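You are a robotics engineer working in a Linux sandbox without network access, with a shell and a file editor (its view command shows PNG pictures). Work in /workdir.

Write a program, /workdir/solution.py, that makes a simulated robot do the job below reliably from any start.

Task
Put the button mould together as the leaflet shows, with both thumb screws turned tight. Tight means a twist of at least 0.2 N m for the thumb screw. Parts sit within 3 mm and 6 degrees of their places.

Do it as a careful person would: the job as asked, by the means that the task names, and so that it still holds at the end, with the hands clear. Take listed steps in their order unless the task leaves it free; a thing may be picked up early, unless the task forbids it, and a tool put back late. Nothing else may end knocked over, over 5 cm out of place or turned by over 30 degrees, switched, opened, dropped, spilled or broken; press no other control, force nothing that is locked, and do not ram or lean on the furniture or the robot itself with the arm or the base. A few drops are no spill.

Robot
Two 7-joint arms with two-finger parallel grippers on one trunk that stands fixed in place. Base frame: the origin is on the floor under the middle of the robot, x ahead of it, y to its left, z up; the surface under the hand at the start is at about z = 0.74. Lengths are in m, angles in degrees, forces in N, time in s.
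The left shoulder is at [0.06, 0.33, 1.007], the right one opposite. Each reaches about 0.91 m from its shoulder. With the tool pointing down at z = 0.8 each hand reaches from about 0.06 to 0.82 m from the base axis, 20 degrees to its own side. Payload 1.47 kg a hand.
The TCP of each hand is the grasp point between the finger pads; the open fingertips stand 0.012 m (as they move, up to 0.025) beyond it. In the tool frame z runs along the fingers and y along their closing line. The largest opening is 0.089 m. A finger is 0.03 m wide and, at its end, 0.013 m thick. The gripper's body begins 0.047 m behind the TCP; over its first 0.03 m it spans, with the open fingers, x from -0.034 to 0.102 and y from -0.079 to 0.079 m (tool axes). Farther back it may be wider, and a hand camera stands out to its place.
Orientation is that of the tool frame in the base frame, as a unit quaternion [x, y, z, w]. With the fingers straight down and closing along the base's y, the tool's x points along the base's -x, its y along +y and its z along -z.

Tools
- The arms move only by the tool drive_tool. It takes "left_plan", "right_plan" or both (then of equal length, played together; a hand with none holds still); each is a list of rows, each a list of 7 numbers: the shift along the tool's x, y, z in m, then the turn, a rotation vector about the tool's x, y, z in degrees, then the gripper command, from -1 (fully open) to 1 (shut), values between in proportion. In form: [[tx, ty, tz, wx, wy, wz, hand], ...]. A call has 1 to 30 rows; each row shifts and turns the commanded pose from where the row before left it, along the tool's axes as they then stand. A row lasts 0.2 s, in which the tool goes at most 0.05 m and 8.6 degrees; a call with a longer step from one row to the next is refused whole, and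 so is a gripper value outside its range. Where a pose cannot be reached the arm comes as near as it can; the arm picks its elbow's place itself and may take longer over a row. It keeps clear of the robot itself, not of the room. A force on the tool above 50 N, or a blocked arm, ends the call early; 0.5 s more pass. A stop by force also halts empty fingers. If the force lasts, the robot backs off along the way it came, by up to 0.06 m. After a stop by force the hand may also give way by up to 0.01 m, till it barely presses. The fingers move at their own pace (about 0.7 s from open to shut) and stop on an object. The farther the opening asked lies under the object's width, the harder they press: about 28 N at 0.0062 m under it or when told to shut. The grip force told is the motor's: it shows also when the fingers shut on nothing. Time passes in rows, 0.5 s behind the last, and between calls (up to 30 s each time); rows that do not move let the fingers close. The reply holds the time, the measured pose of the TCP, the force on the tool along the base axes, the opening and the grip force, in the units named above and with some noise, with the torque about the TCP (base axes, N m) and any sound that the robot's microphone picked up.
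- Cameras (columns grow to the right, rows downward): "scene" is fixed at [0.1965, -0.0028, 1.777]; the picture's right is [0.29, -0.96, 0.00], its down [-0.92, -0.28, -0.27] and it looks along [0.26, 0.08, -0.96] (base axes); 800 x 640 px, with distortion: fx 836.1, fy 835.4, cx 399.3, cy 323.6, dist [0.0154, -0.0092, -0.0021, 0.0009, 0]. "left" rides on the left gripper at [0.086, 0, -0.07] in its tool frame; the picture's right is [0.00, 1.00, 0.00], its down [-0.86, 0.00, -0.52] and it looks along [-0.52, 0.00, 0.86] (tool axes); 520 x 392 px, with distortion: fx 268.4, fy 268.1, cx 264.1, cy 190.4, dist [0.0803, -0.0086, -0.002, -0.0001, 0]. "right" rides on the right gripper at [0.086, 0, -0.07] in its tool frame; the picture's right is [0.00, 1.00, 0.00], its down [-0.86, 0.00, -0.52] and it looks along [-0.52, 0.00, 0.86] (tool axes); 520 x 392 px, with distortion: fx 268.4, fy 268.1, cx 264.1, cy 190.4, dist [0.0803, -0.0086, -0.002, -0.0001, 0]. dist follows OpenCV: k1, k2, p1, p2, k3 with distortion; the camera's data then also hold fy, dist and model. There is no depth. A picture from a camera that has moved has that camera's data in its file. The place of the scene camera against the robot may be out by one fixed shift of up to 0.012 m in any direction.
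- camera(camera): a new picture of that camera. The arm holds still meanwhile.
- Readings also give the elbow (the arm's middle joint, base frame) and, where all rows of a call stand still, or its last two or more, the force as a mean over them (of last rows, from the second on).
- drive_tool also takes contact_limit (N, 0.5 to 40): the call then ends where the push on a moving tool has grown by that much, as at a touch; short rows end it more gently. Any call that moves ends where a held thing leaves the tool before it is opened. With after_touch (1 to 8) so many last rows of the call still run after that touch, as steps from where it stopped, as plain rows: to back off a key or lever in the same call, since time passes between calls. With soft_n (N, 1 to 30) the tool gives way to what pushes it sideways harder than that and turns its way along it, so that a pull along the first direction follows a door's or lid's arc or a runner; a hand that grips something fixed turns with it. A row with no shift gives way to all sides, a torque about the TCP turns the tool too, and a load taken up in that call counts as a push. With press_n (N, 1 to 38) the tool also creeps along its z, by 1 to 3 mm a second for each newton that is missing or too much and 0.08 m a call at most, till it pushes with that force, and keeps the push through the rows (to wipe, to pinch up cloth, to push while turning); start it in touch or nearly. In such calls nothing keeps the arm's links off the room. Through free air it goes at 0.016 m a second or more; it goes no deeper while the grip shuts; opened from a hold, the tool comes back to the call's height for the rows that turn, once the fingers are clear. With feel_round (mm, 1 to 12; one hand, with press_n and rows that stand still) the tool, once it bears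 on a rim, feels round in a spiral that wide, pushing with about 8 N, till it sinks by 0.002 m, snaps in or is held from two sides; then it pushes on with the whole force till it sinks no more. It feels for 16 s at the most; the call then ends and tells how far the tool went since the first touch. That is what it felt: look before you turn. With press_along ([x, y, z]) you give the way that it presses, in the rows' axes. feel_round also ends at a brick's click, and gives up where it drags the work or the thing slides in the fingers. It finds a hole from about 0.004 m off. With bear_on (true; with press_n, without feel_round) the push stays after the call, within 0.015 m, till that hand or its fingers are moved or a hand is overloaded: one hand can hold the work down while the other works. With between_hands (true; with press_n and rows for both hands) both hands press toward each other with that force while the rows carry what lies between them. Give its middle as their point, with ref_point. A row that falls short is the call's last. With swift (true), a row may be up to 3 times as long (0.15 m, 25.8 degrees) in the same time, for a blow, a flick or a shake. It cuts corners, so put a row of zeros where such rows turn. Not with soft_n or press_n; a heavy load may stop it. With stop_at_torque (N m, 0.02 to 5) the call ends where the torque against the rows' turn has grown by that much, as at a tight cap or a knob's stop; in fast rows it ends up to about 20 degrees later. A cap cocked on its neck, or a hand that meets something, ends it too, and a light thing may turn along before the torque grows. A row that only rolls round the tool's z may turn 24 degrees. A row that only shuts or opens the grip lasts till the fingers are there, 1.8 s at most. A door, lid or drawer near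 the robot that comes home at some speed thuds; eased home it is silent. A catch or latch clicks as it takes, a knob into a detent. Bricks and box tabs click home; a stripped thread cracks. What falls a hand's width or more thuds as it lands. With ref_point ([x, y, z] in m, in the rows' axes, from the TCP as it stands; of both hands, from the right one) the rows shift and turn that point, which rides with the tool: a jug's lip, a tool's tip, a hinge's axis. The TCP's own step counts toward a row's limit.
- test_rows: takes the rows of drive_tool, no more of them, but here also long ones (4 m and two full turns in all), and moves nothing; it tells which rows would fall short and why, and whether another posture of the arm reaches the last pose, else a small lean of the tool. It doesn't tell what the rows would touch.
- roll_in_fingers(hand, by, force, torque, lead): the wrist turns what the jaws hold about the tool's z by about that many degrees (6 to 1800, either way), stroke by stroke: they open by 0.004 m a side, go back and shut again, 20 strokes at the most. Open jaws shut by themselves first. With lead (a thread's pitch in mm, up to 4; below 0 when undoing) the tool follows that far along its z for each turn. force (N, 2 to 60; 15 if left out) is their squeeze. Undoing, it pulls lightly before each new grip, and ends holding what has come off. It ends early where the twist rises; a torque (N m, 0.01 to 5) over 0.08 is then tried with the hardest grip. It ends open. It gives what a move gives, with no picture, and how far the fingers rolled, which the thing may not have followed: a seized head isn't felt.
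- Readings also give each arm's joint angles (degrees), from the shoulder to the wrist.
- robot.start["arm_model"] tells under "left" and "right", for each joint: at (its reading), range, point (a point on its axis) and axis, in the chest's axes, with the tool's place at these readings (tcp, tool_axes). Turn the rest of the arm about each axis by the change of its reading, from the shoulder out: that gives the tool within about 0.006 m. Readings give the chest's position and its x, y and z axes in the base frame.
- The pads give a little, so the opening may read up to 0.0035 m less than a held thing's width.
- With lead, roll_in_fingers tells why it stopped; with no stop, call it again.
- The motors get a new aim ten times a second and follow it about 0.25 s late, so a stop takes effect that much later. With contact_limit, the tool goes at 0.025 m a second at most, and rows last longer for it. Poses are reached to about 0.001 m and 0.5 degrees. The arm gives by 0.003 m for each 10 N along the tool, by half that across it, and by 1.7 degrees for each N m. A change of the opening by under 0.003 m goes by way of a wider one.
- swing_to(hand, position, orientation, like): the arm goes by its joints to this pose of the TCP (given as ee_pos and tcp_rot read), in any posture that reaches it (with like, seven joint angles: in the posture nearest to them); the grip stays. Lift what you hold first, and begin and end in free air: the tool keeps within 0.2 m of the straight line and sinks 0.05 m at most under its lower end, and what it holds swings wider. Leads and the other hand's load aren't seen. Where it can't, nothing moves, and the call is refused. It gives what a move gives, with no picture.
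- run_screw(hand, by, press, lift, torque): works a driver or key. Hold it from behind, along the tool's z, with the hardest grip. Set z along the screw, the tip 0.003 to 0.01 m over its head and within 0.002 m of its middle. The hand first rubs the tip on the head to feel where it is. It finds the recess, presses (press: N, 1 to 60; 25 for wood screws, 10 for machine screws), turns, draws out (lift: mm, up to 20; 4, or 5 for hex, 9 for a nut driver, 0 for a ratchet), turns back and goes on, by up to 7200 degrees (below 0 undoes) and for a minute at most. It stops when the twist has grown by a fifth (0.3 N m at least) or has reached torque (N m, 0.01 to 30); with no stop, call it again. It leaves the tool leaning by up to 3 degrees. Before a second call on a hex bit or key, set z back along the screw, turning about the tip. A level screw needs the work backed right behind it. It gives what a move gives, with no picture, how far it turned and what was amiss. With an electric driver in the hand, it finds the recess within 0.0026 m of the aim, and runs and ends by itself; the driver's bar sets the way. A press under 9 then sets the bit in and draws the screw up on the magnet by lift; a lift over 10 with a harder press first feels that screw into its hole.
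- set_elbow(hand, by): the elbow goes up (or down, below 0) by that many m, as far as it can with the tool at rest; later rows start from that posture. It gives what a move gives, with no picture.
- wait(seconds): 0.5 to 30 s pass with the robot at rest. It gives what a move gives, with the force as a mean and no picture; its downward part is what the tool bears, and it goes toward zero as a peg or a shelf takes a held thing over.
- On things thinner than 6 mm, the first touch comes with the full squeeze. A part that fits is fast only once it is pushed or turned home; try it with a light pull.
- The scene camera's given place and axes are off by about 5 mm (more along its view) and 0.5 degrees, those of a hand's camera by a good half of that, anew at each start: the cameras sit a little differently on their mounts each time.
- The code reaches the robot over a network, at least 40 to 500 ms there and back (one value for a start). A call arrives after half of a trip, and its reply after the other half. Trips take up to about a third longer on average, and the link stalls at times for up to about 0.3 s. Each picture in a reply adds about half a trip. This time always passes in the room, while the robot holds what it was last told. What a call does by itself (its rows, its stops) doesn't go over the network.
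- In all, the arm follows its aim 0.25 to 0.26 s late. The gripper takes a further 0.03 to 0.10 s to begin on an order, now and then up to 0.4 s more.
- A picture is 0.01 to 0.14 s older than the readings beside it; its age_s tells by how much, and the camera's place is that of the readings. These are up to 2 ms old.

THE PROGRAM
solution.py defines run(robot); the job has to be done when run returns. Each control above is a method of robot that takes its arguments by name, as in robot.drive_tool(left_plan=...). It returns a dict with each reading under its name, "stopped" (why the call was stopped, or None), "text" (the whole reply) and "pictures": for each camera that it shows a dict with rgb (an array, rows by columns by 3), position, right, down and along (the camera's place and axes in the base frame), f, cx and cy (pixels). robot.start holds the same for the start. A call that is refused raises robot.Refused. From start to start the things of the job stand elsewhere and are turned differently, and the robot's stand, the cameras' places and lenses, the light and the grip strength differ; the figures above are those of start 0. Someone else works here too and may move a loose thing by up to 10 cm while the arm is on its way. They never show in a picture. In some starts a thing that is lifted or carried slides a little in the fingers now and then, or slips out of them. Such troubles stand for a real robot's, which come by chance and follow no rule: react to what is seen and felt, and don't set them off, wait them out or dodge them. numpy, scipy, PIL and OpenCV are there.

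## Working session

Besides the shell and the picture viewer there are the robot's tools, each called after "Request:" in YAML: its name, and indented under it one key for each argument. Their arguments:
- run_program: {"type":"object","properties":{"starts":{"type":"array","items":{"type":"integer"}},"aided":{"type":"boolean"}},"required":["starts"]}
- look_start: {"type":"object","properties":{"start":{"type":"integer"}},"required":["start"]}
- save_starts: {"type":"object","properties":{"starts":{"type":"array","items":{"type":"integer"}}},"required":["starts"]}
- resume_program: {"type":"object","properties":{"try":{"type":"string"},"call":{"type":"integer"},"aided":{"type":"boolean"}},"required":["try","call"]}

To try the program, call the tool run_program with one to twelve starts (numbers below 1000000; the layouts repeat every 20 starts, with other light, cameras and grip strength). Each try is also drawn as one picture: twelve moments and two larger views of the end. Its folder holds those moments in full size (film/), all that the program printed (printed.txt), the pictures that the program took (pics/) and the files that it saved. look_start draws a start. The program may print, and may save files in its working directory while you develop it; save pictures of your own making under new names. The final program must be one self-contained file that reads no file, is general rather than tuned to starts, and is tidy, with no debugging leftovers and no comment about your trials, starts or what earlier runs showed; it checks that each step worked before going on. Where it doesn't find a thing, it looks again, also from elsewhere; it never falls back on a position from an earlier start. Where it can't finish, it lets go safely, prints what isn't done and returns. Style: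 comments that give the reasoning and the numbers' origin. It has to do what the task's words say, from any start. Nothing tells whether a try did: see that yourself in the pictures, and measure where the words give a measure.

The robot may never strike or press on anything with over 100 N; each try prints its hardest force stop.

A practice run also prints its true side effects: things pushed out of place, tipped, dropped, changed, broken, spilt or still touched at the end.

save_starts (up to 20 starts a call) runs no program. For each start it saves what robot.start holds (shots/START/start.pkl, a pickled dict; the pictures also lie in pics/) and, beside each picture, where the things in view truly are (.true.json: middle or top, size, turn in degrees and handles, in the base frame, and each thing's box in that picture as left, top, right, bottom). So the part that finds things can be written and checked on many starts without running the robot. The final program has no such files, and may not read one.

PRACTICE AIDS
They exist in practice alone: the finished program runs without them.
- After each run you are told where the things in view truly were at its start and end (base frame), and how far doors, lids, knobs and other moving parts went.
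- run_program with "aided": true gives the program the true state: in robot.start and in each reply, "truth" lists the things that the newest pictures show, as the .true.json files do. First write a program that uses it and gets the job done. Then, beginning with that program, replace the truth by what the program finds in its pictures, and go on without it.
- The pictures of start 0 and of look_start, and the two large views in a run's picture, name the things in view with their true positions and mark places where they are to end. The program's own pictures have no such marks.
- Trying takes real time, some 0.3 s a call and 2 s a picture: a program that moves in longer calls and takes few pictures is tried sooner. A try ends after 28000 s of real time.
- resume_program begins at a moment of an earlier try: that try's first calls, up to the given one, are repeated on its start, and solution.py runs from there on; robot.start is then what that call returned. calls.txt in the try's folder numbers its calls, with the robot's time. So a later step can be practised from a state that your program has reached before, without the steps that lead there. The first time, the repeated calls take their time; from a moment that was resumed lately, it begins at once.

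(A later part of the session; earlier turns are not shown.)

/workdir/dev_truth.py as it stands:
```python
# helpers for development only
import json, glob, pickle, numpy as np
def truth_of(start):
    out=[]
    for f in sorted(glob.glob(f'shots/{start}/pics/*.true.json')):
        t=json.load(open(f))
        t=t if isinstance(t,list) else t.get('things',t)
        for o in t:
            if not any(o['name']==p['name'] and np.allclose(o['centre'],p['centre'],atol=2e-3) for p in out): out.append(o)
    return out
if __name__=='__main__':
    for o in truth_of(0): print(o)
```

```bash
cd /workdir; cat src/h_stray.py src/i_hands.py src/j_survey.py
```

```text
# ---------------------------------------------------------------- finding a stray
# A part that slips may end on top of a block or leaning on one, in any direction.

STRAY = .12                     # how far round a spot close views show the bench well


def clearance(room, kind, middles, axes, samples=12):
    """For each of many poses, how high a part's underside is over the bench and the blocks."""
    heights = np.linspace(.001, kind.length, samples)
    under = unit(axes * axes[:, 2:] - Z + 1e-9)
    points = (middles[:, None] + (heights - kind.length / 2)[:, None] * axes[:, None]
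              + kind.radius(heights)[:, None] * under[:, None])
    return (points[..., 2] - room.floor_at(points)).min(1)


def settled(room, part):
    """The part in the lowest pose near by in which it rests on the bench or the blocks, if there is one.

    That tells its height and slope better than pictures taken from above.
    """
    axes = np.array([(part.pose @ turn(Y, pitch))[:3, 2] for pitch in np.arange(-20, 20.1, .25)])
    gaps = clearance(room, part.kind, np.tile(part.middle, (len(axes), 1)), axes, 80)
    best = gaps.argmax()
    if abs(gaps[best]) > .004 or best in (0, len(axes) - 1):
        return part
    foot = part.middle - gaps[best] * Z - part.kind.length / 2 * axes[best]
    return replace(part, pose=along(foot, axes[best]))


def traces(room, view, kind):
    """An image of what hints at a part of this kind.

    For most kinds that is their colour. A pillar mirrors whatever is round it, but its flanks and
    its reflections all run along it: its image holds the direction of the edges, as complex numbers
    with the angle doubled.
    """
    if kind is not PILLAR:
        return gaussian_filter(view.cues[kind.cue] * view.clear, 1)
    (x0, y0), (x1, y1) = room.window
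    mat = np.array([*product(np.linspace(x0 + .012, x1, 30), np.linspace(y0, y1, 30), [BENCH])])
    mat = view.shadow([mat[carry(inverse(view.place()), mat)[:, 2] > .03]])
    faces = view.shadow([carry(pose, np.array([*product((-1, 1), (-1, 1), [0])]) * (*block.half, 0))
                         for block, pose in room.blocks.items()])
    plain = binary_erosion(mat > view.shadow(room.shapes(parts=False))) | binary_erosion(faces)
    logs = np.log(view.rgb + 6)
    slopes = (cv2.Sobel(logs, -1, 1, 0) + 1j * cv2.Sobel(logs, -1, 0, 1)) / 8
    edges = (slopes ** 2).mean(2) / ((abs(slopes) ** 2).mean(2) + .02 ** 2)     # smudges stay under 0.02
    return gaussian_filter(edges * binary_erosion(plain & view.clear, np.ones((5, 5))), 1.2)


def likeness(view, image, kind, middles, axes):
    """For each of many poses, how well a part there explains a view's traces."""
    shares = np.linspace(.04, .96, 10)
    radii = kind.radius(shares * kind.length)
    foot, top = (view.project(middles + k * kind.length * axes) @ (1, 1j) for k in (-.5, .5))
    normals = 1j * np.exp(1j * np.angle(top - foot))
    scale = view.lens["f"] / carry(inverse(view.place()), middles)[:, 2]
    image = np.pad(image, 1)            # pixels are complex numbers here; beyond the picture all is 0
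    axis = foot[:, None] + shares * (top - foot)[:, None] + 1.5 + 1.5j

    def beside(offsets):
        pixels = axis + (normals * scale)[:, None] * offsets
        return image[pixels.imag.clip(0, len(image) - 1).astype(int),
                     pixels.real.clip(0, len(image[0]) - 1).astype(int)].mean(1)

    if kind is PILLAR:      # both flanks must show
        return np.sqrt(np.prod([(beside(side * radii) / normals ** 2).real.clip(0) for side in (-1, 1)], 0))
    return np.mean([beside(.6 * side * radii) - beside(side * (radii + .003)) for side in (-1, 1)], 0)


def by_its_grooves(views, part):
    """A pillar turned and slid so that its two grooves lie on dark rings in the pictures, if they do."""
    heights, slides = np.arange(-.012, PILLAR.length + .012, .00025), np.arange(-.009, .009, .00025)
    found = []
    for pose in (part.pose, part.reversed):
        darkness = 0
        for view in views:
            toward = unit(carry(inverse(pose), view.place()[None, :3, 3]) * (1, 1, 0))
            facing = np.array([carry(turn(Z, angle), toward) for angle in range(-40, 41, 10)])
            pixels = view.project(carry(pose, PILLAR.width / 2 * facing + heights[:, None] * Z))
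            lines = np.log(view.sample(view.rgb[..., 1], pixels) + 6)
            darkness += gaussian_filter1d(lines.mean(0), 3, order=2)
        both = np.min([np.interp(groove + slides, heights, darkness) for groove in GROOVES], 0)
        found.append((both.max(), pose @ shift(slides[both.argmax()] * Z)))
    depth, pose = max(found, key=lambda pair: pair[0])
    note("grooves", [round(1000 * float(f[0]), 1) for f in found])  # DEV
    return Part(PILLAR, pose) if depth > .004 else None     # grooves give 0.005 to 0.045


def upright_poses(room, kind, spot, scores):
    """Middles and axes of a part standing on the bench or a block, at every mm round a spot."""
    ticks = np.arange(-STRAY, STRAY, .001)
    middles = np.append(spot, 0) + np.stack(np.meshgrid(ticks, ticks, [0]), -1).reshape(-1, 3)
    middles[:, 2] = room.floor_at(middles) + kind.length / 2
    axes = np.tile(Z, (len(middles), 1))
    return middles, axes, scores(middles, axes)


def tilted_poses(room, kind, spot, scores):
    """Poses drawn at random and let down on what is under them; the best are improved step by step."""
    # A pose is found from about 4 mm and 6 degrees off, so this many draws hit each a few times.
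    count, dice = 200000, np.random.default_rng(0)
    middles = np.append(spot, BENCH) + dice.uniform(-STRAY, STRAY, (count, 3)) * (1, 1, 0)
    axes = dice.normal(size=(count, 3))
    axes[:, 2] *= dice.choice((0, .7, 3), count, p=(.35, .55, .1))      # lying, leaning, steep
    axes = unit(axes)
    middles[:, 2] -= clearance(room, kind, middles, axes)
    best = np.argsort(-scores(middles, axes))[:400]
    middles, axes = middles[best], axes[best]
    for spread in (.004, .003, .003, .002, .002, .001, .001, .0005):
        slide, swivel = dice.normal(0, spread, (2, 30, *middles.shape)) * (np.arange(30) > 0)[:, None, None]
        middles, axes = (middles + slide).reshape(-1, 3), unit(axes + 20 * swivel).reshape(-1, 3)
        afloat = (abs(clearance(room, kind, middles, axes)) - .001).clip(0, .02)
        worth = (scores(middles, axes) - 10 * afloat).reshape(30, -1)
        best = worth.argmax(0) * len(best) + np.arange(len(best))
        middles, axes, worth = middles[best], axes[best], worth.max(0)
    return middles, axes, worth


def strays(room, views, kind, spot):
    """The parts of a kind that close views show round a spot, in whatever pose."""
    known = [carry(part.pose, skin(part.kind)) for part in room.loose + room.fitted]
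    known += [carry(pose, EYE) for block, pose in room.blocks.items() if block is PLATE]
    images = [traces(room, view.past(known), kind) for view in views]

    def scores(middles, axes):
        return np.mean([likeness(view, image, kind, middles, axes) for view, image in zip(views, images)], 0)

    for poses in (upright_poses, tilted_poses):
        middles, axes, worth = poses(room, kind, spot, scores)
        for _ in range(5):
            best = worth.argmax()
            # A coloured part's likeness is 0.65 or more, and that of the base's brass nipples under 0.5.
            if worth[best] < (.2 if kind is PILLAR else .55):
                break
            axis = axes[best] * (1 if axes[best, 2] > 0 else -1)
            part = Part(kind, along(middles[best] - kind.length / 2 * axis, axis))
            note("stray", kind.name, poses.__name__, round(float(worth[best]), 2), np.round(part.middle * 1000).tolist(), round(lean_of(part.pose)))  # DEV
            open_views = [view.past([shape for shape in known if view.span(shape.mean(0)) < view.span(part.middle)])
                          for view in views]
            if poses is upright_poses:
                # A spring is as long as it is wide, so only its edges tell whether it has fallen over.
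                floor = shift((part.pose[2, 3] - BENCH) * Z)
                fallen = [Part(kind, floor @ lying_pose(kind, part.pose @ turn(Z, yaw)))
                          for yaw in range(0, 180, 30) if kind is SPRING]
                part = max((measure(room, open_views, guess, .002) for guess in (part, *fallen)),
                           key=lambda found: found.score)
            elif kind is not PILLAR:
                fits = [fit(open_views, kind, pose, np.eye(6), .004, BENCH)
                        for pose in (part.pose, part.reversed)[:1 if part.stands else 2]]
                free = Part(kind, *max(fits, key=lambda found: found[1]))
                part = measure(room, open_views, settled(room, free), .002)
                part = part if part.score > free.score - .1 else free       # it may lean on a block's side
            elif part := by_its_grooves(views, settled(room, part)):
                part = measure(room, open_views, settled(room, part), .002)
            note("  ->", part and round(float(part.score), 2))  # DEV
            # A lying pillar's edges are faint, but its grooves have vouched for it.
            if part and part.score > (.35 if kind is PILLAR and not part.stands else .6):
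                yield replace(part, score=worth[best] + part.score)
            worth[(np.linalg.norm(middles - middles[best], axis=1) < .012) & (abs(axes @ axis) > .95)] = -9


def overlap(a, b):
    along_a, along_b = (np.linspace(part.at(.004), part.at(part.kind.length - .004), 12) for part in (a, b))
    return np.linalg.norm(along_a[:, None] - along_b, axis=2).min() < .008


def find_parts(room, views, window, close=False):
    """Replaces what is known of the loose parts in a window by what the views show.

    True parts show 0.7 or more of their edges and chance fits up to 0.5. A pillar may show only 0.5,
    and its empty hole up to 0.45; such weak finds count only if nothing better turns up.
    """
    def inside(part):
        return (window[0] < part.middle[:2]).all() and (part.middle[:2] < window[1]).all()

    def admit(parts):
        for part in sorted(parts, key=lambda part: -part.score):
            known = room.loose + room.fitted
            if room.missing(part.kind) and not any(overlap(part, other) for other in known):
                room.loose.append(part)

    room.loose = [part for part in room.loose if not inside(part)]
    for kind in KINDS:
        # A part is sought in its home, then standing, then lying. A spring looks much the same either
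        # way, so both are weighed at once. A slim part often leans, which only `strays` allows for.
        ways = {SPRING: [(True, False)], SCREW: [(False,)]}.get(kind, [(), (True,), (False,)])
        weak = []
        for stances in ways[:1] if close and kind in (PIN, PILLAR) else ways:
            if room.missing(kind):
                parts = [] if stances else homes(room, kind)
                for standing in stances:
                    parts += guesses(room, views, kind, standing, window)
                parts = [measure(room, above, part, .004) for part in parts
                         if inside(part) and (above := steepest(views, part.middle))]
                note(kind.name, stances, [(np.round(p.middle[:2] * 1000).tolist(), round(float(p.score), 2)) for p in parts])  # DEV
                admit(part for part in parts if part.score > (.6 if stances or close else .42))
                if kind is PILLAR and stances != (True,):
                    weak += [part for part in parts if part.score > .47]
        if close and room.missing(kind):
            admit(strays(room, views, kind, np.mean(window, 0)))
        admit(weak)


# ---------------------------------------------------------------- moving about

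class Hands:
    """Both arms, moved only along ways that the room allows."""

    def __init__(self, robot):
        self.robot = robot
        readings = dict(robot.start)
        self.left, self.right = self.arms = [Arm(robot, readings, side) for side in ("left", "right")]
        self.room = Room(self.arms)

    def other(self, arm):
        return self.right if arm is self.left else self.left

    def by_nearness(self, point):
        return sorted(self.arms, key=lambda arm: apart(arm.points[0], point))

    def busy_first(self):
        return sorted(self.arms, key=lambda arm: -abs(arm.joints - arm.resting).max())

    def look(self, arm):
        return View(arm, self.robot.camera(camera=arm.side)["pictures"][arm.side], self.other(arm))

    def swing(self, arm, joints, goal, halvings=3):
        """One swing. The robot may refuse a long one that it takes in pieces."""
        try:
            stopped = arm.swing(joints, goal)
        except self.robot.Refused as refusal:
            if not halvings:
                raise Trouble(f"the {arm.side} arm refused a swing: {refusal}") from None
            half = (arm.joints + joints) / 2
            self.swing(arm, half, arm.forward(half[None])[0][0], halvings - 1)
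            return self.swing(arm, joints, goal, halvings - 1)
        if stopped:
            raise Trouble(f"a swing of the {arm.side} arm was stopped: {stopped}")

    def travel(self, arm, joints, goal):
        """Swings to a posture; tells whether there was a free way."""
        route = self.room.route(arm, joints)
        if route is not None:
            for via in route[:-1]:
                self.swing(arm, via, arm.forward(via[None])[0][0])
            self.swing(arm, joints, goal)
        return route is not None

    def go(self, reach):
        """Goes to the top of a reach. One hand works at a time, while the other rests."""
        self.rest(self.other(reach.arm))
        reach.arm.tried.append(reach.joints)
        if not self.travel(reach.arm, reach.joints, reach.high):
            raise Trouble(f"the {reach.arm.side} arm has no free way")

    def go_to_any(self, arm, poses):
        """Goes to the handiest of these poses; tells whether there was one."""
        poses, outline = np.array(poses), corners_of(hand_boxes(arm.opening, arm.opening))
        found = self.room.stances(arm, poses, poses, outline, arm.joints)[:4]
        if found:
            self.rest(self.other(arm))
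        return any(self.travel(arm, joints, poses[k]) for _, k, joints in found)

    def rest(self, arm):
        if abs(arm.joints - arm.resting).max() > .02:
            if not self.travel(arm, arm.resting, arm.forward(arm.resting[None])[0][0]):
                raise Trouble(f"the {arm.side} arm has no free way back")
            arm.resting = arm.joints

    def make_room(self):
        """Draws both hands back to their own sides, above all that may stand on the bench."""
        height = BENCH + LEAFLET_HEIGHT + .06
        for arm in self.arms:
            if arm.pose[2, 3] < height - .03:
                arm.rise(height - .02 - arm.pose[2, 3])
                arm.resting = arm.joints
        for arm, spot in ((self.right, (.33, -.42, height)), (self.left, (.3, .3, height))):
            if not self.go_to_any(arm, [shift(spot) @ turn(Z, 180) @ DOWN]):
                raise Trouble(f"the {arm.side} arm cannot be drawn back")
            arm.resting = arm.joints

    def look_down(self, arm, x, y, height):
        """A picture from straight above a point, or None if the hand cannot get there."""
        for yaws in ((180,), (150, 210), (120, 240, 90, 270, 0)):
            cameras = [shift((x, y, BENCH + height)) @ turn(Z, yaw) @ DOWN @ turn(Z, 90) for yaw in yaws]
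            if self.go_to_any(arm, np.array(cameras) @ inverse(arm.camera)):
                return self.look(arm)
        return None


# ---------------------------------------------------------------- taking stock

class Survey(Hands):
    """Fills the room with what the hand cameras show."""

    HEIGHT = .43                # of the camera over the bench: the fingers then clear the leaflet
    taken_at = ()               # where the hand has last reached for a part in this step, if it has

    def views_from(self, spots):
        """Pictures from high above these spots, each by the hand on its side."""
        views = []
        for arm in self.busy_first():
            own = [spot for spot in spots if self.by_nearness(spot)[0] is arm]
            while own:
                own.sort(key=lambda spot: -apart(spot, arm.pose[:3, 3]))
                views.append(self.look_down(arm, *own.pop(), self.HEIGHT))
        return [view for view in views if view]

    def views_round(self, arm, point, height=.15, yaws=(90, 180, 270)):
        """Close pictures of a point from as many of three sides as the hand can get to."""
        views, above = [], shift((*point[:2], BENCH + height))
        for yaw in yaws:
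            poses = [above @ turn(Z, yaw + more) @ DOWN for more in (0, 20, -20, 40, -40)]
            if any(self.go_to_any(arm, [pose]) for pose in poses):
                views.append(self.look(arm))
        return views

    def close_views(self, point):
        """Close pictures of a point from at least two sides, if either hand can take them."""
        for height, arm in product((.16, .22, .33), self.by_nearness(point)):
            if arm.aim < WIDEST:
                arm.fingers(WIDEST)
            if len(views := self.views_round(arm, point, height)) > 1:
                return views
        return []

    def look_closely(self, spot):
        """Takes stock round a spot from near by."""
        if views := self.close_views(spot):
            find_parts(self.room, views, (spot[:2] - .06, spot[:2] + .06), close=True)

    def explore(self):
        """Finds the bench's limits and the base, and calibrates both cameras on it."""
        room, views = self.room, []
        self.make_room()
        for spots in (product((.38, .64), (.2, -.2)), product((.3, .5, .7), (.3, .03, -.25))):
            views += self.views_from([*spots])
            if find_limits(room, views):
                find_block(room, views, BASE)
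                if BASE in room.blocks:
                    break
        else:
            raise Trouble("the bench with the mould's base was not found")
        close = [view for arm in self.busy_first()
                 for view in self.calibrate(arm, [view for view in views if view.arm is arm])]
        room.blocks[BASE], score = fit(close, BASE, room.blocks[BASE], SLIDE_AND_TURN, .002)
        note("base", room.blocks[BASE][:3, 3] * 1000, score)  # DEV
        if score < .7:
            raise Trouble("the two cameras do not agree on the base's place")

    def calibrate(self, arm, far):
        """Looks at the base from three sides, which tells the camera's error from the base's place."""
        rough, close = self.room.blocks[BASE], []
        for height, yaws in ((.15, (90, 180, 270)), (.19, (225, 135, 45))):
            close += self.views_round(arm, rough[:3, 3], height, yaws)
            arm.mount = np.zeros(6)
            base, score = fit(close + far, BASE, rough, SLIDE_AND_TURN, .008, calibrate=True)
            note("calibrated", arm.side, len(close), score, arm.mount * 1000)  # DEV
            if score > .8 and len(close) > 2:
                self.room.blocks[BASE] = base
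                return close
        raise Trouble(f"the {arm.side} camera could not be calibrated on the base")

    def take_stock(self):
        """Finds all loose things afresh, from more places while any is missing."""
        room, views = self.room, []
        y = room.blocks[BASE][1, 3]
        for behind, beside in (((.08, .33), (.34, .09, -.22)), ((.05, .2, .45), (.38, .21, -.06, -.36))):
            views += self.views_from([(room.front + a, y + b) for a, b in product(behind, beside)])
            for block in (RACK, STAND) if room.plate_is_on else (PLATE, RACK, STAND):
                find_block(room, views, block)
            if PLATE in room.blocks and not len(room.rest):
                room.rest = carry(room.blocks[PLATE], REST)
            find_parts(room, views, room.window)
            # Which way a fallen part lies shows only from near by. Most fall where they were taken.
            spots = [part.middle for part in room.loose if not part.stands and part.kind is not SCREW]
            room.loose = [part for part in room.loose if part.stands or part.kind is SCREW]
            for spot in [spot for spot in self.taken_at if all(apart(spot, s) > .03 for s in spots)] + spots:
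                self.look_closely(spot)
            note("stock", {b.name: np.round(p[:2, 3] * 1000).tolist() for b, p in room.blocks.items()}, [room.missing(k) for k in KINDS])  # DEV
            if PLATE in room.blocks and not any(map(room.missing, KINDS)):
                return
```

```bash
cd /workdir; cat src/k_job.py
```

```text
# ---------------------------------------------------------------- carrying

class Carrier(Survey):
    """Takes things up and leaves them, by sight and by touch."""

    failures = 0                # how often the present step has failed

    def plan(self, thing, sources, targets, holds, cloud):
        """The two ends of a carry: for the nearer hand if it can; every third attempt prefers the other."""
        for arm in self.by_nearness(sources[0, :3, 3])[::-1 if self.failures % 3 == 2 else 1]:
            if found := plan_carry(self.room, thing, sources, targets, holds, cloud, arm):
                note("plan", thing.name, arm.side, [(round(180 - lean_of(r.low)), round(float(r.cost), 1), round(r.opening * 1000)) for r in found])  # DEV
                return found
        return None

    def plan_part(self, part, targets, cloud, tilts=SLANTS):
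        sources, holds = ((spun(part.pose), standing_holds(part.kind)) if part.stands
                          else (part.pose[None], lying_holds(part.kind, tilts)))
        return self.plan(part.kind, sources, targets, [*holds], cloud)

    def check(self, arm, thing, pose, doubt):
        """A thing's pose as the hand now sees it. It may have been moved since it was found."""
        view = self.look(arm)
        if thing is PLATE:
            seen, score = fit([view], PLATE, pose, SLIDE_AND_TURN, doubt)
        else:
            part = measure(self.room, [view], Part(thing, pose), doubt)
            seen, score = part.pose, part.score
        note("check", thing.name, pose[:3, 3] * 1000, (seen - pose)[:3, 3] * 1000, round(score, 2))  # DEV
        # A lying pillar mirrors what it lies on, and may show little more than a third of its edges.
        if score > (.45 if lean_of(pose) < 25 else .3) and apart(seen[:3, 3], pose[:3, 3]) < 2.5 * doubt:
            return seen
        if self.room.hides(carry(pose, skin(thing)), view.place()[:3, 3]):      # the fingers will tell
            note("hidden", thing.name)  # DEV
            return pose
        raise Trouble(f"the {thing.name} is not seen where it was")

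    def approach(self, thing, reach, fixed=False):
        """Brings the open fingers round a thing, looking twice on the way. Gives its pose.

        A `fixed` thing's place is known better than a picture tells it.
        """
        arm, pose = reach.arm, reach.thing
        arm.fingers(reach.opening)
        self.go(reach)
        top = carry(pose, skin(thing))[:, 2].max()
        tips = carry(reach.low, corners_of(hand_boxes(reach.opening, reach.opening)))[:, 2].min()
        over = shift((top + .008 - tips) * Z)
        pose = pose if fixed else self.check(arm, thing, pose, .004)
        arm.line(over @ pose @ reach.hold)
        pose = pose if fixed else self.check(arm, thing, pose, .003)
        if apart((pose @ reach.hold)[:3, 3], arm.pose[:3, 3]) > .002:
            arm.line(over @ pose @ reach.hold)
        if arm.line(pose @ reach.hold, .01, contact_limit=8) and (arm.pose - pose @ reach.hold)[2, 3] > .003:
            raise Trouble(f"the fingers met something on their way round the {thing.name}")
        return pose

    def feel_grip(self, arm, thing):
        if not arm.holds(thing):
            raise Trouble(f"the fingers, {arm.opening * 1000:.0f} mm apart, do not hold the {thing.name}")

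    def lower(self, thing, reach, goal, depth):
        """Lowers a held thing until it is down, with the tool at the goal. Tells whether it got there.

        On the way it has to enter a hole of that depth, or go over a pillar of that height; where
        it lands on the rim, it feels for the way in. It may have slid down the fingers by as much
        as they hold of it, 38 mm at most, and is then down before the tool is.
        """
        arm = reach.arm
        self.go(reach)
        for radius in (3, 6):
            arm.line(shift((depth + .04) * Z) @ goal)
            self.feel_grip(arm, thing)
            self.look(arm)  # DEV
            arm.line(shift(-.002 * Z) @ goal, .01, contact_limit=5)
            touch = arm.pose[2, 3] - goal[2, 3]
            note("left over", (arm.pose - goal)[:3, 3] * 1000)  # DEV
            if depth and touch > .004 and arm.holds(thing):
                # 3 N: a harder push turns a slim part in the fingers.
                down = (-arm.pose[2, :3]).tolist()
                arm.drive([np.zeros(6)] * 2, press_n=3, feel_round=radius, press_along=down)
                note("left over", (arm.pose - goal)[:3, 3] * 1000)  # DEV
            self.feel_grip(arm, thing)
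            # The shallowest hole is 20 mm deep, and on its rim a part stops 18 mm short.
            short = min(touch, arm.pose[2, 3] - goal[2, 3])
            if not depth or short < .016 or touch - short > .015:
                return True
        # A pillar that has slid far stops as if on the rim; but there it would have found the hole.
        return thing is PILLAR and short < thing.length - thing.tips

    def release(self, reach):
        """Opens no wider than the neighbours allow, and draws the fingers off slowly."""
        arm = reach.arm
        arm.fingers(reach.opening)
        arm.load = NOTHING
        arm.rise(.02, .007)
        view = self.look(arm)
        arm.rise(reach.high[2, 3] - arm.pose[2, 3])
        return view

    def move(self, thing, take, leave, depth=0.):
        """Carries a thing from one reach to the other. Gives a close picture of where it was left."""
        arm, self.taken_at = take.arm, () if thing is PLATE else (take.low[:3, 3],)
        pose = self.approach(thing, take)
        arm.fingers(0)
        self.feel_grip(arm, thing)
        # The fingers centre the thing between them; the rest of the hand's error stays in the hold.
        origin = arm.pose
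        error = inverse(pose @ take.hold) @ origin
        hold = take.hold @ shift(error[:3, 3] * (1, 0, 1)) @ turn(Y, np.degrees(error[0, 2]))
        note("hold", thing.name, np.round(hold, 5).tolist())  # DEV
        self.look(arm)  # DEV
        arm.load = carry(inverse(hold), skin(thing)[::20])
        sunk = 0. if thing is PLATE else max(0., round(self.room.floor_at(pose[:3, 3]) - pose[2, 3], 3))
        arm.rise(sunk + .01, .01)
        inject(self, thing, take, leave, depth)  # DEV
        arm.rise(take.high[2, 3] - arm.pose[2, 3])
        self.look(arm)  # DEV
        if self.lower(thing, leave, leave.thing @ hold, depth):
            return self.release(leave)
        # It does not sit in the fingers as thought. Put back as it was taken, it can be taken anew.
        short = arm.pose[2, 3] - (leave.thing @ hold)[2, 3]
        arm.rise(leave.high[2, 3] - arm.pose[2, 3], .02)
        self.lower(thing, take, origin, sunk)
        self.release(take)
        raise Trouble(f"the {thing.name} stopped {short * 1000:.0f} mm short of its seat")

    def let_go(self):
        """Sets down whatever is still held, and brings the hands up empty and open."""
        for arm in self.busy_first():
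            if len(arm.load) and arm.opening > .004:
                arm.rise(BENCH + .02 - arm.pose[2, 3], .02, contact_limit=4)
            arm.load = NOTHING
            if arm.pose[2, 3] < SAFE + .03:
                arm.fingers(max(arm.opening + .008, arm.aim) if arm.aim == 0 else arm.aim)
                arm.rise(SAFE + .04 - arm.pose[2, 3], .015)
            arm.fingers(WIDEST)


# ---------------------------------------------------------------- the job

TOLERANCE, TILT_TOLERANCE = .003, 6     # from the task
TIGHT, TWIST = .2, .35                  # N m: what the task calls tight, and what is asked for


def depth_of(thing):
    """How far over its seat a thing is when it first meets the mould."""
    pillars = PILLAR.length + PILLAR.seat
    return {SPRING: pillars, PLATE: pillars - SPRING.length, SCREW: PLATE_SEAT}.get(thing, .02)


class Job(Carrier):
    """The leaflet's steps."""

    def seen_at(self, views, thing, seat):
        """Where in or on its seat these views show a thing, if they do."""
        if not views:
            raise Trouble("neither hand gets near enough for a close look at the mould")
        freedoms = np.eye(6) if thing is PLATE else np.eye(6)[:3] if len(views) > 1 else np.eye(6)[2:3]
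        floor = self.room.floor_at(seat[:3, 3]) + .001
        pose, score = max((fit(views, thing, shift(share * depth_of(thing) * Z) @ seat, freedoms, .004, floor)
                           for share in (0, .33, .67, 1)), key=lambda found: found[1])
        note("seat", thing.name, len(views), (pose - seat)[:3, 3] * 1000, round(lean_of(pose), 1), round(score, 2))  # DEV
        # The cores hide much of the plate.
        return pose if score > (.4 if thing is PLATE else .55) else None

    def is_home(self, pose, seat):
        return (pose is not None and np.linalg.norm((pose - seat)[:3, 3]) < TOLERANCE
                and lean_of(pose) < TILT_TOLERANCE)

    def inspect(self, thing, seat, view=None):
        """Tells whether a thing sits in its seat, and notes it if it is there but not home."""
        pose = self.seen_at([view], thing, seat) if view else None
        if not self.is_home(pose, seat):
            pose = self.seen_at(self.close_views(seat[:3, 3]), thing, seat)
        home = self.is_home(pose, seat)
        if pose is not None and thing is PLATE:
            self.room.blocks[PLATE], self.room.plate_is_on = seat if home else pose, home
        elif pose is not None:
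            (self.room.fitted if home else self.room.loose).append(Part(thing, seat if home else pose))
        return home

    def plan_fit(self, part, seat, cloud):
        """A carry to the seat. A slanting grip may have to let go early, with the part well guided."""
        for early in (0,) if part.stands or part.kind is SCREW else (0, .4 * depth_of(part.kind)):
            if found := self.plan_part(part, spun(shift(early * Z) @ seat), cloud):
                return found
        return None

    def move_aside(self, part, seat, later):
        """Puts a part where one grip will suit both it and its seat, with `later` standing about."""
        kind, cloud = part.kind, self.room.cloud(part)
        # A lying part is stood up if it can stand, and else laid down with its top to the robot.
        ways = [] if kind is SCREW and not part.stands else [(kind, ())]
        if not part.stands:
            ways += [(grip, (180, 135, 225, 90, 270)) for grip in kind.grips()]
        spots = self.room.free_spots(np.vstack([cloud, later]))
        for grip, yaws in ways:
            taken, tilts = Part(grip, part.pose), CROSSWISE if yaws else SLANTS
            if not self.plan_part(taken, spun(part.pose) if part.stands else part.pose[None], cloud, tilts):
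                continue
            for spot, yaw in product(spots, yaws or [0]):
                moved = Part(kind, lying_pose(kind, shift(spot) @ turn(Z, yaw)) if yaws else shift(spot))
                found = self.plan_part(taken, moved.pose[None] if yaws else spun(moved.pose), cloud, tilts)
                if found and self.plan_fit(moved, seat, later):
                    view = self.move(grip, *found)
                    part.pose = measure(self.room, [view], moved, .006).pose
                    return True
        return False

    def clear_the_way(self):
        """Moves aside a screw that the finished mould would shut in."""
        room = self.room
        seat = room.blocks[BASE] @ shift((*SCREW_HOLES[0], THREAD_ENTRY))
        for screw in [part for part in room.loose if part.kind is SCREW]:
            later = room.cloud(screw, finished=True)
            found = self.plan_fit(screw, seat, later)
            if not found or found[0].crowding > 1.5:    # that is, 3 mm of room or less
                self.move_aside(screw, seat, later)

    def fit_part(self, kind, hole):
        room = self.room
        # A screw is first stood in its hole; it reaches its seat by turning.
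        seat = room.blocks[BASE] @ shift((*hole, THREAD_ENTRY if kind is SCREW else kind.seat))
        if room.missing(kind) and self.inspect(kind, seat):     # it may have dropped into place
            return
        for pose in list(room.blocks.values()):                 # or onto a block
            if room.missing(kind):
                self.look_closely(pose[:3, 3])
        parts = sorted((part for part in room.loose if part.kind is kind),
                       key=lambda part: (part.stands, apart(part.middle, seat[:3, 3])))
        # If the direct way has failed three times, the part is first moved into the open.
        for aside, part in product((self.failures == 3, self.failures != 3), parts):
            if not aside or self.move_aside(part, seat, room.cloud(part)):
                if found := self.plan_fit(part, seat, room.cloud(part)):
                    break
        else:
            raise Trouble(f"no {kind.name} is within reach" if parts else f"no {kind.name} was found")
        take, leave = found
        view = self.move(kind, take, leave, depth_of(kind) - (leave.thing - seat)[2, 3])
        room.loose.remove(part)
        if not self.inspect(kind, seat, view):
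            raise Trouble(f"the {kind.name} is not seen in its seat")

    def fit_plate(self):
        room = self.room
        seat = room.blocks[BASE] @ shift(PLATE_SEAT * Z)
        if PLATE not in room.blocks and self.inspect(PLATE, seat):
            return
        if PLATE not in room.blocks:
            raise Trouble("the stripper plate was not found")
        # The fingertips take the eye 10 mm over the face.
        holds = [(0, shift((.01 + tip_of(PLATE.width)) * Z) @ turn(Z, yaw) @ DOWN) for yaw in (0, 180)]
        found = self.plan(PLATE, room.blocks[PLATE][None], seat[None], holds, room.cloud(PLATE))
        if not found:
            raise Trouble("the stripper plate is not within reach")
        view = self.move(PLATE, *found, depth_of(PLATE))
        del room.blocks[PLATE]
        if not self.inspect(PLATE, seat, view):
            raise Trouble("the stripper plate is not seen in its seat")

    def tighten(self, hole):
        """Turns a screw until the wrist feels the twist asked for."""
        room, seat = self.room, self.room.seat(SCREW, hole)
        screw = min(room.fitted, key=lambda part: apart(part.middle, seat[:3, 3]))
        _, hold = next(standing_holds(SCREW))
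        for arm in self.busy_first():
            if reach := best_reach(room, arm, SCREW, spun(screw.pose), hold, room.cloud(screw), arm.joints,
                                   (.007,), .06):
                break
        else:
            raise Trouble("a thumb screw is not within reach")
        self.approach(SCREW, reach, fixed=True)
        for _ in range(4):      # a call turns about 1000 degrees, and its 8 mm of thread take 2300
            reply = arm.call("roll_in_fingers", hand=arm.side, by=1440, lead=1000 * PITCH, torque=TWIST)
            turns = reply.get("fingers rolled", 0) / 360
            screw.pose[2, 3] = max(seat[2, 3], screw.pose[2, 3] - PITCH * turns)
            if stopped := reply["stopped"]:
                break
        self.release(reach)
        slipped = re.search(r"(\d+\.\d+) N m", stopped or "")
        if not ("rose to the torque" in (stopped or "") or slipped and float(slipped[1]) > 1.25 * TIGHT):
            raise Trouble(f"a thumb screw does not come tight: {stopped or 'it turns on and on'}")
        screw.pose = seat

    def look_over(self):
        """Checks from three sides that the plate and both screws are down in their places."""
        room = self.room
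        views = self.close_views(room.blocks[BASE][:3, 3])
        screws = [(SCREW, room.seat(SCREW, hole)) for hole in SCREW_HOLES]
        for thing, seat in ((PLATE, room.blocks[PLATE]), *screws):
            if not self.is_home(self.seen_at(views, thing, seat), seat):
                raise Trouble(f"the {thing.name} is not seen down in its place")

    def steps(self):
        """What is to be done, in order: (name, method, arguments)."""
        yield "finding the base", self.explore, ()
        yield "freeing the screws", self.clear_the_way, ()
        for kind in KINDS:
            if kind is SCREW:
                yield "fitting the stripper plate", self.fit_plate, ()
            # The far seats come first, while no part stands in front of them.
            for number, hole in enumerate(SEATS[kind][::-1], 1):
                yield f"fitting {kind.name} {number}", self.fit_part, (kind, hole)
        # The second screw presses the plate down further, so the first is then tried again.
        second, first = SCREW_HOLES
        yield "tightening screw 1", self.tighten, (first,)
        yield "tightening screw 2", self.tighten, (second,)
        yield "trying screw 1 again", self.tighten, (first,)
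        yield "the final check", self.look_over, ()

    def assemble(self):
        """Works through the steps, trying each up to seven times. Gives those that are not done."""
        todo, stale = [*self.steps()], False
        while todo and self.failures < 7:
            name, step, arguments = todo[0]
            try:
                if self.failures:
                    self.let_go()
                if stale and step != self.explore:
                    self.take_stock()
                step(*arguments)
                todo, self.failures, stale = todo[1:], 0, step == self.explore
                self.left.tried, self.right.tried, self.taken_at = [], [], ()
            except (Trouble, self.robot.Refused) as trouble:
                print(f"While {name}: {trouble}.")
                note("TROUBLE", trouble)  # DEV
                self.failures, stale = self.failures + 1, True
        return [name for name, _, _ in todo]


def run(robot):
    job = Job(robot)
    undone = job.assemble()
    try:
        job.let_go()
        for arm in job.busy_first():
            job.rest(arm)
    except (Trouble, robot.Refused) as trouble:
        print(f"While drawing the hands back: {trouble}.")
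    if undone:
        print(f"Not done: {', '.join(undone)}.")
    else:
        print("The mould is assembled and both screws are tight.")
```

```bash
cd /workdir; cat tmp/t53.py; echo ------; cat tmp/t54.py; echo ------; cat tmp/t52.py; echo ------; cat tmp/inject3.py; echo -----; cat tmp/t50.py; cat build.py; cat tmp/ed.py
```

```text
"""stray spring on the base"""
import sys; sys.path.insert(0,'/workdir')
from dev_world import *
import built as B
full=[(CORE,CORE_HOLES),(PIN,PIN_HOLES),(PILLAR,PILLAR_HOLES),(SPRING,PILLAR_HOLES[1:])]
run=sys.argv[1]; c=np.array([float(sys.argv[2]),float(sys.argv[3]),.78])
room,V=world(run,lambda n,arm:n>400 and np.linalg.norm(arm.pose[:3,3]-c-(0,0,.12))<.005)
room.fitted=[Part(k,room.seat(k,h)) for k,hs in full for h in hs]; c=room.blocks[BASE][:3,3]
near=V[12:]
trip=[near[i:i+3] for i in range(len(near)-2) if near[i+2].n-near[i].n<=5]
for views in trip[-8::2]:
    found=sorted(strays(room,views,SPRING,c[:2]),key=lambda p:-p.score)
    print(run,views[0].n,[(np.round((p.middle-c)*1000).tolist(),round(lean_of(p.pose)),round(np.degrees(np.arctan2(p.pose[1,2],p.pose[0,2]))),round(float(p.score),2)) for p in found[:4]],flush=True)
------
import sys; sys.path.insert(0,'/workdir')
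from dev_world import *
import built as B
full=[(CORE,CORE_HOLES),(PIN,PIN_HOLES),(PILLAR,PILLAR_HOLES),(SPRING,PILLAR_HOLES[1:])]
run='022_start208'; c=np.array([.44,.09,.78])
room,V=world(run,lambda n,arm:n in (768,770,772))
room.fitted=[Part(k,room.seat(k,h)) for k,hs in full for h in hs]; c=room.blocks[BASE][:3,3]; views=V[12:]
known=[carry(p.pose,skin(p.kind)) for p in room.fitted]; mid=c+(-.022,.002,0)
ov=[v.past([s for s in known if v.span(s.mean(0))<v.span(mid)]) for v in views]
rows=[]
for name,g in [('stand',Part(SPRING,shift(mid)))]+[(y,Part(SPRING,shift(.04*Z)@lying_pose(SPRING,shift(mid)@turn(Z,y)))) for y in (0,30,90)]:
    p=measure(room,ov,g,.002); print(name,round(p.score,2),np.round((p.middle-c)*1000),round(np.degrees(np.arctan2(p.pose[1,2],p.pose[0,2]))))
    ims=[]
    for v in ov:
        im=bgr(v); im[v.clear==0]//=2; im=cv2.resize(im,None,fx=5,fy=5,interpolation=cv2.INTER_CUBIC)
        pts,_=part_outline(SPRING,p.pose,v,.781); px=v.project(carry(p.pose,pts))
        for q in px: cv2.circle(im,tuple(((q+.5)*5).round().astype(int)),2,(0,255,255),-1)
        x,y=((v.project(p.middle[None])[0]+.5)*5).astype(int); ims.append(im[y-150:y+150,x-150:x+150])
    rows.append(np.hstack(ims))
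cv2.imwrite('tmp/m.png',np.vstack(rows))
------
import sys; sys.path.insert(0,'/workdir'); sys.path.insert(0,'/workdir/tmp')
from plan_all import *
J.look_closely=lambda s,spot:None
for yaw in (104,-76):
    job=J(fake.Fake(B,1)); job.s=1; job.explore(); room=job.room
    room.leaflet=shift((float(sys.argv[1]),float(sys.argv[2]),BENCH))
    room.fitted=[Part(CORE,room.seat(CORE,h)) for h in CORE_HOLES]; room.loose=[p for p in room.loose if p.kind not in (CORE,PIN)]
    part=Part(PIN,lying_pose(PIN,shift((.717,-.024,0))@turn(Z,yaw))); room.loose.append(part); cloud=room.cloud(part)
    for grip in PIN.grips():
        for pen,hold in lying_holds(grip,CROSSWISE):
            low=part.pose@hold; g=room.hand_gap(low[None],hand_boxes(grip.width,min(WIDEST,grip.width+.008)),cloud)[0]
            if g>.0015:
                r=[best_reach(room,a,grip,part.pose[None],hold,cloud,a.joints,(.011,.007,.004),.1) for a in job.arms]
                print(yaw,grip.pinch,round(180-lean_of(low)),round(g*1000,1),[x and round(x.cost,1) for x in r])
    room.missing=lambda k:0; notes.clear()
    try: job.fit_part(PIN,PIN_HOLES[0]); print('ok',[n[1] for n in notes if n[0]=='move'])
    except B.Trouble as e: print(e)
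------

# ---- drop tests: any kind, anywhere on the way
import random
COUNT = {}
def inject(job, thing, take, leave, depth):
    global RNG, DROPS
    if not COUNT:
        RNG = random.Random(str(job.robot.start['left_ee_pos']) + str(job.robot.start['right_force']))
        pool = [(n, k) for n, c in (('core', 4), ('pin', 1), ('pillar', 4), ('spring', 4), ('screw', 2), ('plate', 1)) for k in range(1, c + 1)]
        pool += [('pin', 1), ('screw', 1), ('screw', 2)]
        DROPS = {d: round(RNG.uniform(-.25, 1), 2) for d in RNG.sample(pool, 3)}
        print('drops', DROPS)
    name = thing.name.split()[-1]; COUNT[name] = COUNT.get(name, 0) + 1
    if (name, COUNT[name]) not in DROPS: return
    arm = take.arm; up = take.high[2, 3] - arm.pose[2, 3]; R = arm.pose[:3, :3]; f = DROPS[name, COUNT[name]]
    g = 1 - 2 * (arm.opening + .012) / WIDEST
    if f < 0:
        k = 2 + int(-f * 12); steps = [up / 4 * Z] * 4
    else:
        arm.rise(up)
        joints = arm.joints + f * (leave.joints - arm.joints)
        job.rest(job.other(arm))
        before = arm.joints + max(0, f - .15) * (leave.joints - arm.joints)
        if not job.travel(arm, before, arm.forward(before[None])[0][0]): print('no way for the test'); return
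        way = (leave.high - take.high)[:3, 3] * (1, 1, 0); step = unit(way) * min(.025, np.linalg.norm(way) * .08)
        R = arm.pose[:3, :3]; steps = [step] * 3; k = 2
    rows = [[*map(float, s @ R), 0, 0, 0, 1. if i < k - 1 else g] for i, s in enumerate(steps)]
    arm.call('drive_tool', **{arm.side + '_plan': rows}); arm.fingers(0)
    note('INJECTED', name, f)
    job.look(arm)
    raise Trouble(f'test drop of the {name}')
-----
"""Planning stress: a loose part is moved by up to 10 cm to beside something. t50.py first last [kinds]"""
import sys; sys.path.insert(0,'/workdir'); sys.path.insert(0,'/workdir/tmp')
from plan_all import *
from scipy.spatial import cKDTree
J.look_closely=lambda s,spot:None
def setup(seed,kinds):
    r=np.random.default_rng(seed); s=int(r.integers(20)); kind=kinds[r.integers(len(kinds))]
    job=J(fake.Fake(B,s)); job.s=s; job.explore(); room=job.room
    for k in KINDS:
        if k is kind: break
        room.fitted+=[Part(k,room.seat(k,h)) for h in SEATS[k]]
        room.loose=[p for p in room.loose if p.kind is not k]
    if kind is SCREW: room.blocks[PLATE]=room.blocks[BASE]@shift(PLATE_SEAT*Z); room.plate_is_on=True
    own=[p for p in room.loose if p.kind is kind]; part=own[r.integers(len(own))]
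    n=kind.count-1 if r.random()<.6 else int(r.integers(kind.count))
    others=[p for p in own if p is not part]
    for p,h in zip(others[:n],SEATS[kind][::-1]): room.loose.remove(p); room.fitted.append(Part(kind,room.seat(kind,h)))
    hole=SEATS[kind][::-1][n]
    cloud=room.cloud(part); tree=cKDTree(cloud[:,:2])
    for _ in range(400):
        a=r.uniform(0,2*np.pi); d=r.uniform(.02,.1)
        mid=part.middle+d*np.array([np.cos(a),np.sin(a),0])
        pose=shift((*mid[:2],BENCH)) if part.stands else lying_pose(kind,shift(mid)@turn(Z,np.degrees(np.arctan2(part.pose[1,2],part.pose[0,2]))+r.uniform(-40,40)))
        pts=carry(pose,skin(kind)); gap=tree.query(pts[:,:2])[0].min(); wall=room.gap_to_walls(pts).min()
        if min(gap,wall)>.003 and pts[:,0].min()>room.front and min(gap,wall)<.03: break
    else: return None
    # only this part is on offer
    for p in others[n:]: p.kind=B.replace(kind)
    part.pose=pose; room.missing=lambda k:0
    near=cloud[tree.query(pts[:,:2])[1][tree.query(pts[:,:2])[0].argmin()]]
    what='wall/leaflet' if wall<gap else next((b.name for b,p in room.blocks.items() if cKDTree(carry(p,skin(b))).query(near)[0]<1e-6),'part/rest')
    return job,kind,hole,part,f'{seed} L{s} {kind.name} {n+1} at {part.middle[:2].round(3)} gap {1000*min(gap,wall):.0f} to {what}:'
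if __name__=='__main__':
  kinds=[{'core':CORE,'spring':SPRING,'screw':SCREW}[k] for k in sys.argv[3:]] or [CORE,SPRING,SPRING,SCREW]
  for seed in range(int(sys.argv[1]),int(sys.argv[2])):
    got=setup(seed,kinds)
    if not got: continue
    job,kind,hole,part,text=got; notes.clear(); t=time.time()
    try: job.fit_part(kind,hole); res='ok'
    except B.Trouble as e: res='FAIL '+str(e)
    print(text,res,round(time.time()-t),' '.join(n[1] for n in notes if n[0]=='move'),flush=True)
import glob,sys
def source(dev=True):
    text=''.join(open(f).read() for f in sorted(glob.glob('/workdir/src/?_*.py')))
    return text if dev else ''.join(l for l in text.splitlines(True) if not l.rstrip().endswith('# DEV'))
def load():
    import os
    open(f'/workdir/tmp/built{os.getpid()}','w').write(source()+'\nNOTES=False\ndef inject(*a): pass\ndef note(*a):\n    if NOTES: print("NOTE",*a)\n'); os.replace(f'/workdir/tmp/built{os.getpid()}','/workdir/tmp/built.py'); sys.path.insert(0,'/workdir/tmp')
    import built; return built
if __name__=='__main__':
    dev='dev' in sys.argv
    open('/workdir/solution.py','w').write(source(dev)+(open('/workdir/harness.py').read() if dev else '')+''.join(open(f).read() for f in sys.argv[2:]))
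def edit(p,*pairs):
    p='/workdir/'+p; s=open(p).read()
    for a,b in pairs:
        assert s.count(a)==1,(p,a,s.count(a)); s=s.replace(a,b)
    open(p,'w').write(s)
```

```bash
cd /workdir; cat dev_world.py; cat dev_log.py; cat tmp/plan_all.py; ls runs | tail -30
```

```text
from dev_log import *
from built import *
from dev_truth import truth_of
import os, json
os.chdir('/workdir')
np.set_printoptions(precision=2,suppress=True,linewidth=200)
def P(p): return f"({p[0,3]*1000:.1f},{p[1,3]*1000:.1f},{np.degrees(np.arctan2(p[1,0],p[0,0])):.1f})"
def world(run,want=None):
    """calibrated views and the room's blocks of a logged run (first 12 pictures)"""
    arms,V=logviews(run,want); room=Room(list(arms.values())); f=f'tmp/world_{run}.pkl'
    if os.path.exists(f):
        d=pickle.load(open(f,'rb'))
        for h,a in arms.items(): a.mount=d['mount'][h]
        room.front,room.wall,room.neighbour,room.leaflet=d['lim']; room.blocks={b:d['blocks'][b.name] for b in (BASE,PLATE,RACK,STAND) if b.name in d['blocks']}
        return room,V
    find_limits(room,V[:6]); find_block(room,V[:6],BASE)
    for a in arms.values(): fit([v for v in V[:12] if v.arm is a],BASE,room.blocks[BASE],SLIDE_AND_TURN,.008,calibrate=True)
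    room.blocks[BASE],_=fit(V[6:12],BASE,room.blocks[BASE],SLIDE_AND_TURN,.002)
    for b in (PLATE,RACK,STAND): find_block(room,V[:6],b)
    pickle.dump(dict(mount={h:a.mount for h,a in arms.items()},lim=(room.front,room.wall,room.neighbour,room.leaflet),blocks={b.name:p for b,p in room.blocks.items()}),open(f,'wb'))
    return room,V
NAMES={'copper core':CORE,'die spring':SPRING,'guide pillar':PILLAR,'brass locating pin':PIN,'thumb screw':SCREW}
def truth(start):
    T=truth_of(start%20+20)
    for o in truth_of(start%20):
        if not any(o['name']==p['name'] and np.allclose(o['centre'],p['centre'],atol=6e-3) for p in T): T.append(o)
    return T
RUNS=[f'012_start{s}' for s in (23,24,25,26,29,30,34,35)]
import re,glob
def calibrated(run):
    """views of a full run with the mounts from its trace"""
    arms,V=logviews(run)
    for m in re.finditer(r'NOTE calibrated (\w+) \d+ \S+ \[(.*?)\]',open(f'runs/{run}/trace.txt').read()): arms[m[1]].mount=np.array(m[2].split(),float)/1000
    return arms,V
def crop(v,centre,marks=(),r=45,k=4):
    c=v.project(centre[None])[0].round().astype(int); im=cv2.copyMakeBorder(bgr(v),99,99,99,99,0)
    im=cv2.resize(im[c[1]-r+99:c[1]+r+99,c[0]-r+99:c[0]+r+99],None,fx=k,fy=k,interpolation=cv2.INTER_CUBIC)
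    for pts,col in marks:
        for p in (v.project(pts)-c+r+.5)*k: cv2.circle(im,tuple(p.round().astype(int)),1,col,-1)
    return im
def sheet(ims,name,cols=4):
    ims=list(ims)
    while len(ims)%cols: ims.append(0*ims[0])
    cv2.imwrite(name,np.vstack([np.hstack(ims[i:i+cols]) for i in range(0,len(ims),cols)]))
def stock_room(run,upto=None):
    """room and first-pass views of a full run"""
    arms,V=calibrated(run); room=Room(list(arms.values())); T=open(f'runs/{run}/trace.txt').read()
    last=int(re.findall(r'#(\d+) camera',T.split('NOTE stock')[0])[-1]); V=[v for v in V if v.n<=last]
    find_limits(room,V[:4]); find_block(room,V[:4],BASE); room.blocks[BASE],_=fit(V[4:10],BASE,room.blocks[BASE],SLIDE_AND_TURN,.008)
    return room,V[10:]
import pickle, sys, types, re, numpy as np
sys.path.insert(0,'/workdir')
import build; S=build.load()
def logviews(run,want=None):
    """arms (mount zero) and a View for each picture of a logged run"""
    L=pickle.load(open(f'/workdir/runs/{run}/log.pkl','rb'))
    if L[0]['name']=='start': r=L[0]['reply']; L=L[1:]
    else: r=pickle.load(open(f'/workdir/shots/{run.split("start")[1]}/start.pkl','rb'))
    rob=types.SimpleNamespace(start=r); rd=dict(r)
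    arms={h:S.Arm(rob,rd,h) for h in('left','right')}; out=[]
    for e in L:
        r=e['reply']
        if e['name']=='camera':
            h=e['args']['camera']
            if h=='scene' or (want and len(out)>=12 and not want(e['n'],arms[h])): continue
            v=S.View(arms[h],r['pictures'][h],arms['right' if h=='left' else 'left']); v.n=e['n']; v.truth=r.get('truth'); v.opening=arms[h].opening; v.rd=dict(rd); out.append(v)
        else: rd.update({k:v for k,v in r.items() if k.startswith(('left_','right_'))})
    return arms,out
def bgr(v): return np.ascontiguousarray(v.rgb[...,::-1].astype(np.uint8))
def show(v):
    c=v.cues; im=np.zeros(v.rgb.shape)
    for k,col in dict(mat=(0,90,0),pale=(150,150,150),copper=(0,110,255),blue=(255,60,0),black=(200,0,200)).items(): im+=c[k][...,None]*col
    im[v.clear==0]=im[v.clear==0]*.3+30
    return np.clip(im,0,255).astype(np.uint8)
"""Runs the whole job on the kinematic stand-in with true places instead of pictures."""
import sys; sys.path.insert(0,'/workdir')
from dev_world import *
import built as B, fake, time
def layout(job,s):
    T=truth(s); room=job.room
    pil=sorted([o for o in T if o['name']=='guide pillar'],key=lambda o:o['centre'][1])
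    pl=next(o for o in T if o['name']=='stripper plate'); pin=next(o for o in T if 'pin' in o['name'])
    bx,by=BASES[s%20]
    room.front,room.wall,room.neighbour=bx-.14,by+.492,by-.51
    room.leaflet=shift((bx+.255,by+.02,BENCH))
    room.blocks={BASE:shift((bx,by,.78)),PLATE:shift((*pl['centre'][:2],.762))@turn(Z,pl['yaw']+90),STAND:shift((*pin['centre'][:2],.78))@turn(Z,pin['yaw']-90),
      RACK:shift((*np.mean([o['centre'][:2] for o in pil],0),.758))@turn(Z,pil[0]['yaw']-90)@shift((.028,0,0))}
    room.rest=carry(room.blocks[PLATE],REST)
    for o in T:
        k=NAMES.get(o['name'])
        if k: room.loose.append(Part(k,lying_pose(k,shift(o['centre'])@turn(Z,o['yaw']-90)) if k is SCREW else shift((*o['centre'][:2],BENCH))))
    back=max(p.middle[0]+.05 for p in room.loose if abs(p.middle[1]-by)<.22); room.leaflet[0,3]=max(room.leaflet[0,3],back)
BASES={0:(.44,-.01),1:(.54,-.01),2:(.39,.04),3:(.39,-.01),4:(.54,-.01),5:(.34,.04),6:(.34,-.01),7:(.39,-.01),8:(.44,.09),9:(.34,.04),10:(.54,-.01),11:(.34,-.01),12:(.44,.04),13:(.44,-.01),14:(.39,-.01),15:(.54,-.01),16:(.39,-.01),17:(.34,-.01),18:(.44,-.01),19:(.44,-.01)}
class J(B.Job):
    def explore(self):
        layout(self,self.s)
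        self.make_room()
    def take_stock(self): pass
    def check(self,arm,thing,pose,doubt): return pose
    def look(self,arm): return 1
    def seen_at(self,views,thing,seat): return seat
B.Arm.holds=lambda s,t:True
B.fit=lambda views,thing,pose,*a,**k:(pose,1.)
notes=[]
_move=B.Carrier.move
def move(self,thing,take,leave,depth=0.):
    notes.append(('move',f"{thing.name.split()[-1][:3]}{thing.width*1000:.0f}{take.arm.side[0].upper()}{180-lean_of(take.low):.0f}/{180-lean_of(leave.low):.0f}:{take.cost+leave.cost:.0f}"+('' if depth else '*'),180-lean_of(take.low)>1 or take.cost+leave.cost>3 or not depth)); return _move(self,thing,take,leave,depth)
B.Carrier.move=move
B.note=lambda *a: notes.append(a)
if __name__=='__main__':
  for s in map(int,sys.argv[1:]):
    notes.clear(); t=time.time(); job=J(fake.Fake(B,s)); job.s=s
    res=job.assemble()
    print(s,res[:1] or 'ok',round(time.time()-t),' '.join(n[1] for n in notes if n[0]=='move' and n[2]),flush=True)
019_start102
019_start103
019_start104
019_start105
019_start106
019_start107
019_start108
019_start109
020_start110
020_start111
020_start112
020_start113
020_start114
020_start115
020_start116
020_start117
020_start118
020_start119
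021_start106
021_start117
022_start200
022_start201
022_start202
022_start203
022_start204
022_start205
022_start206
022_start207
022_start208
022_start209
```

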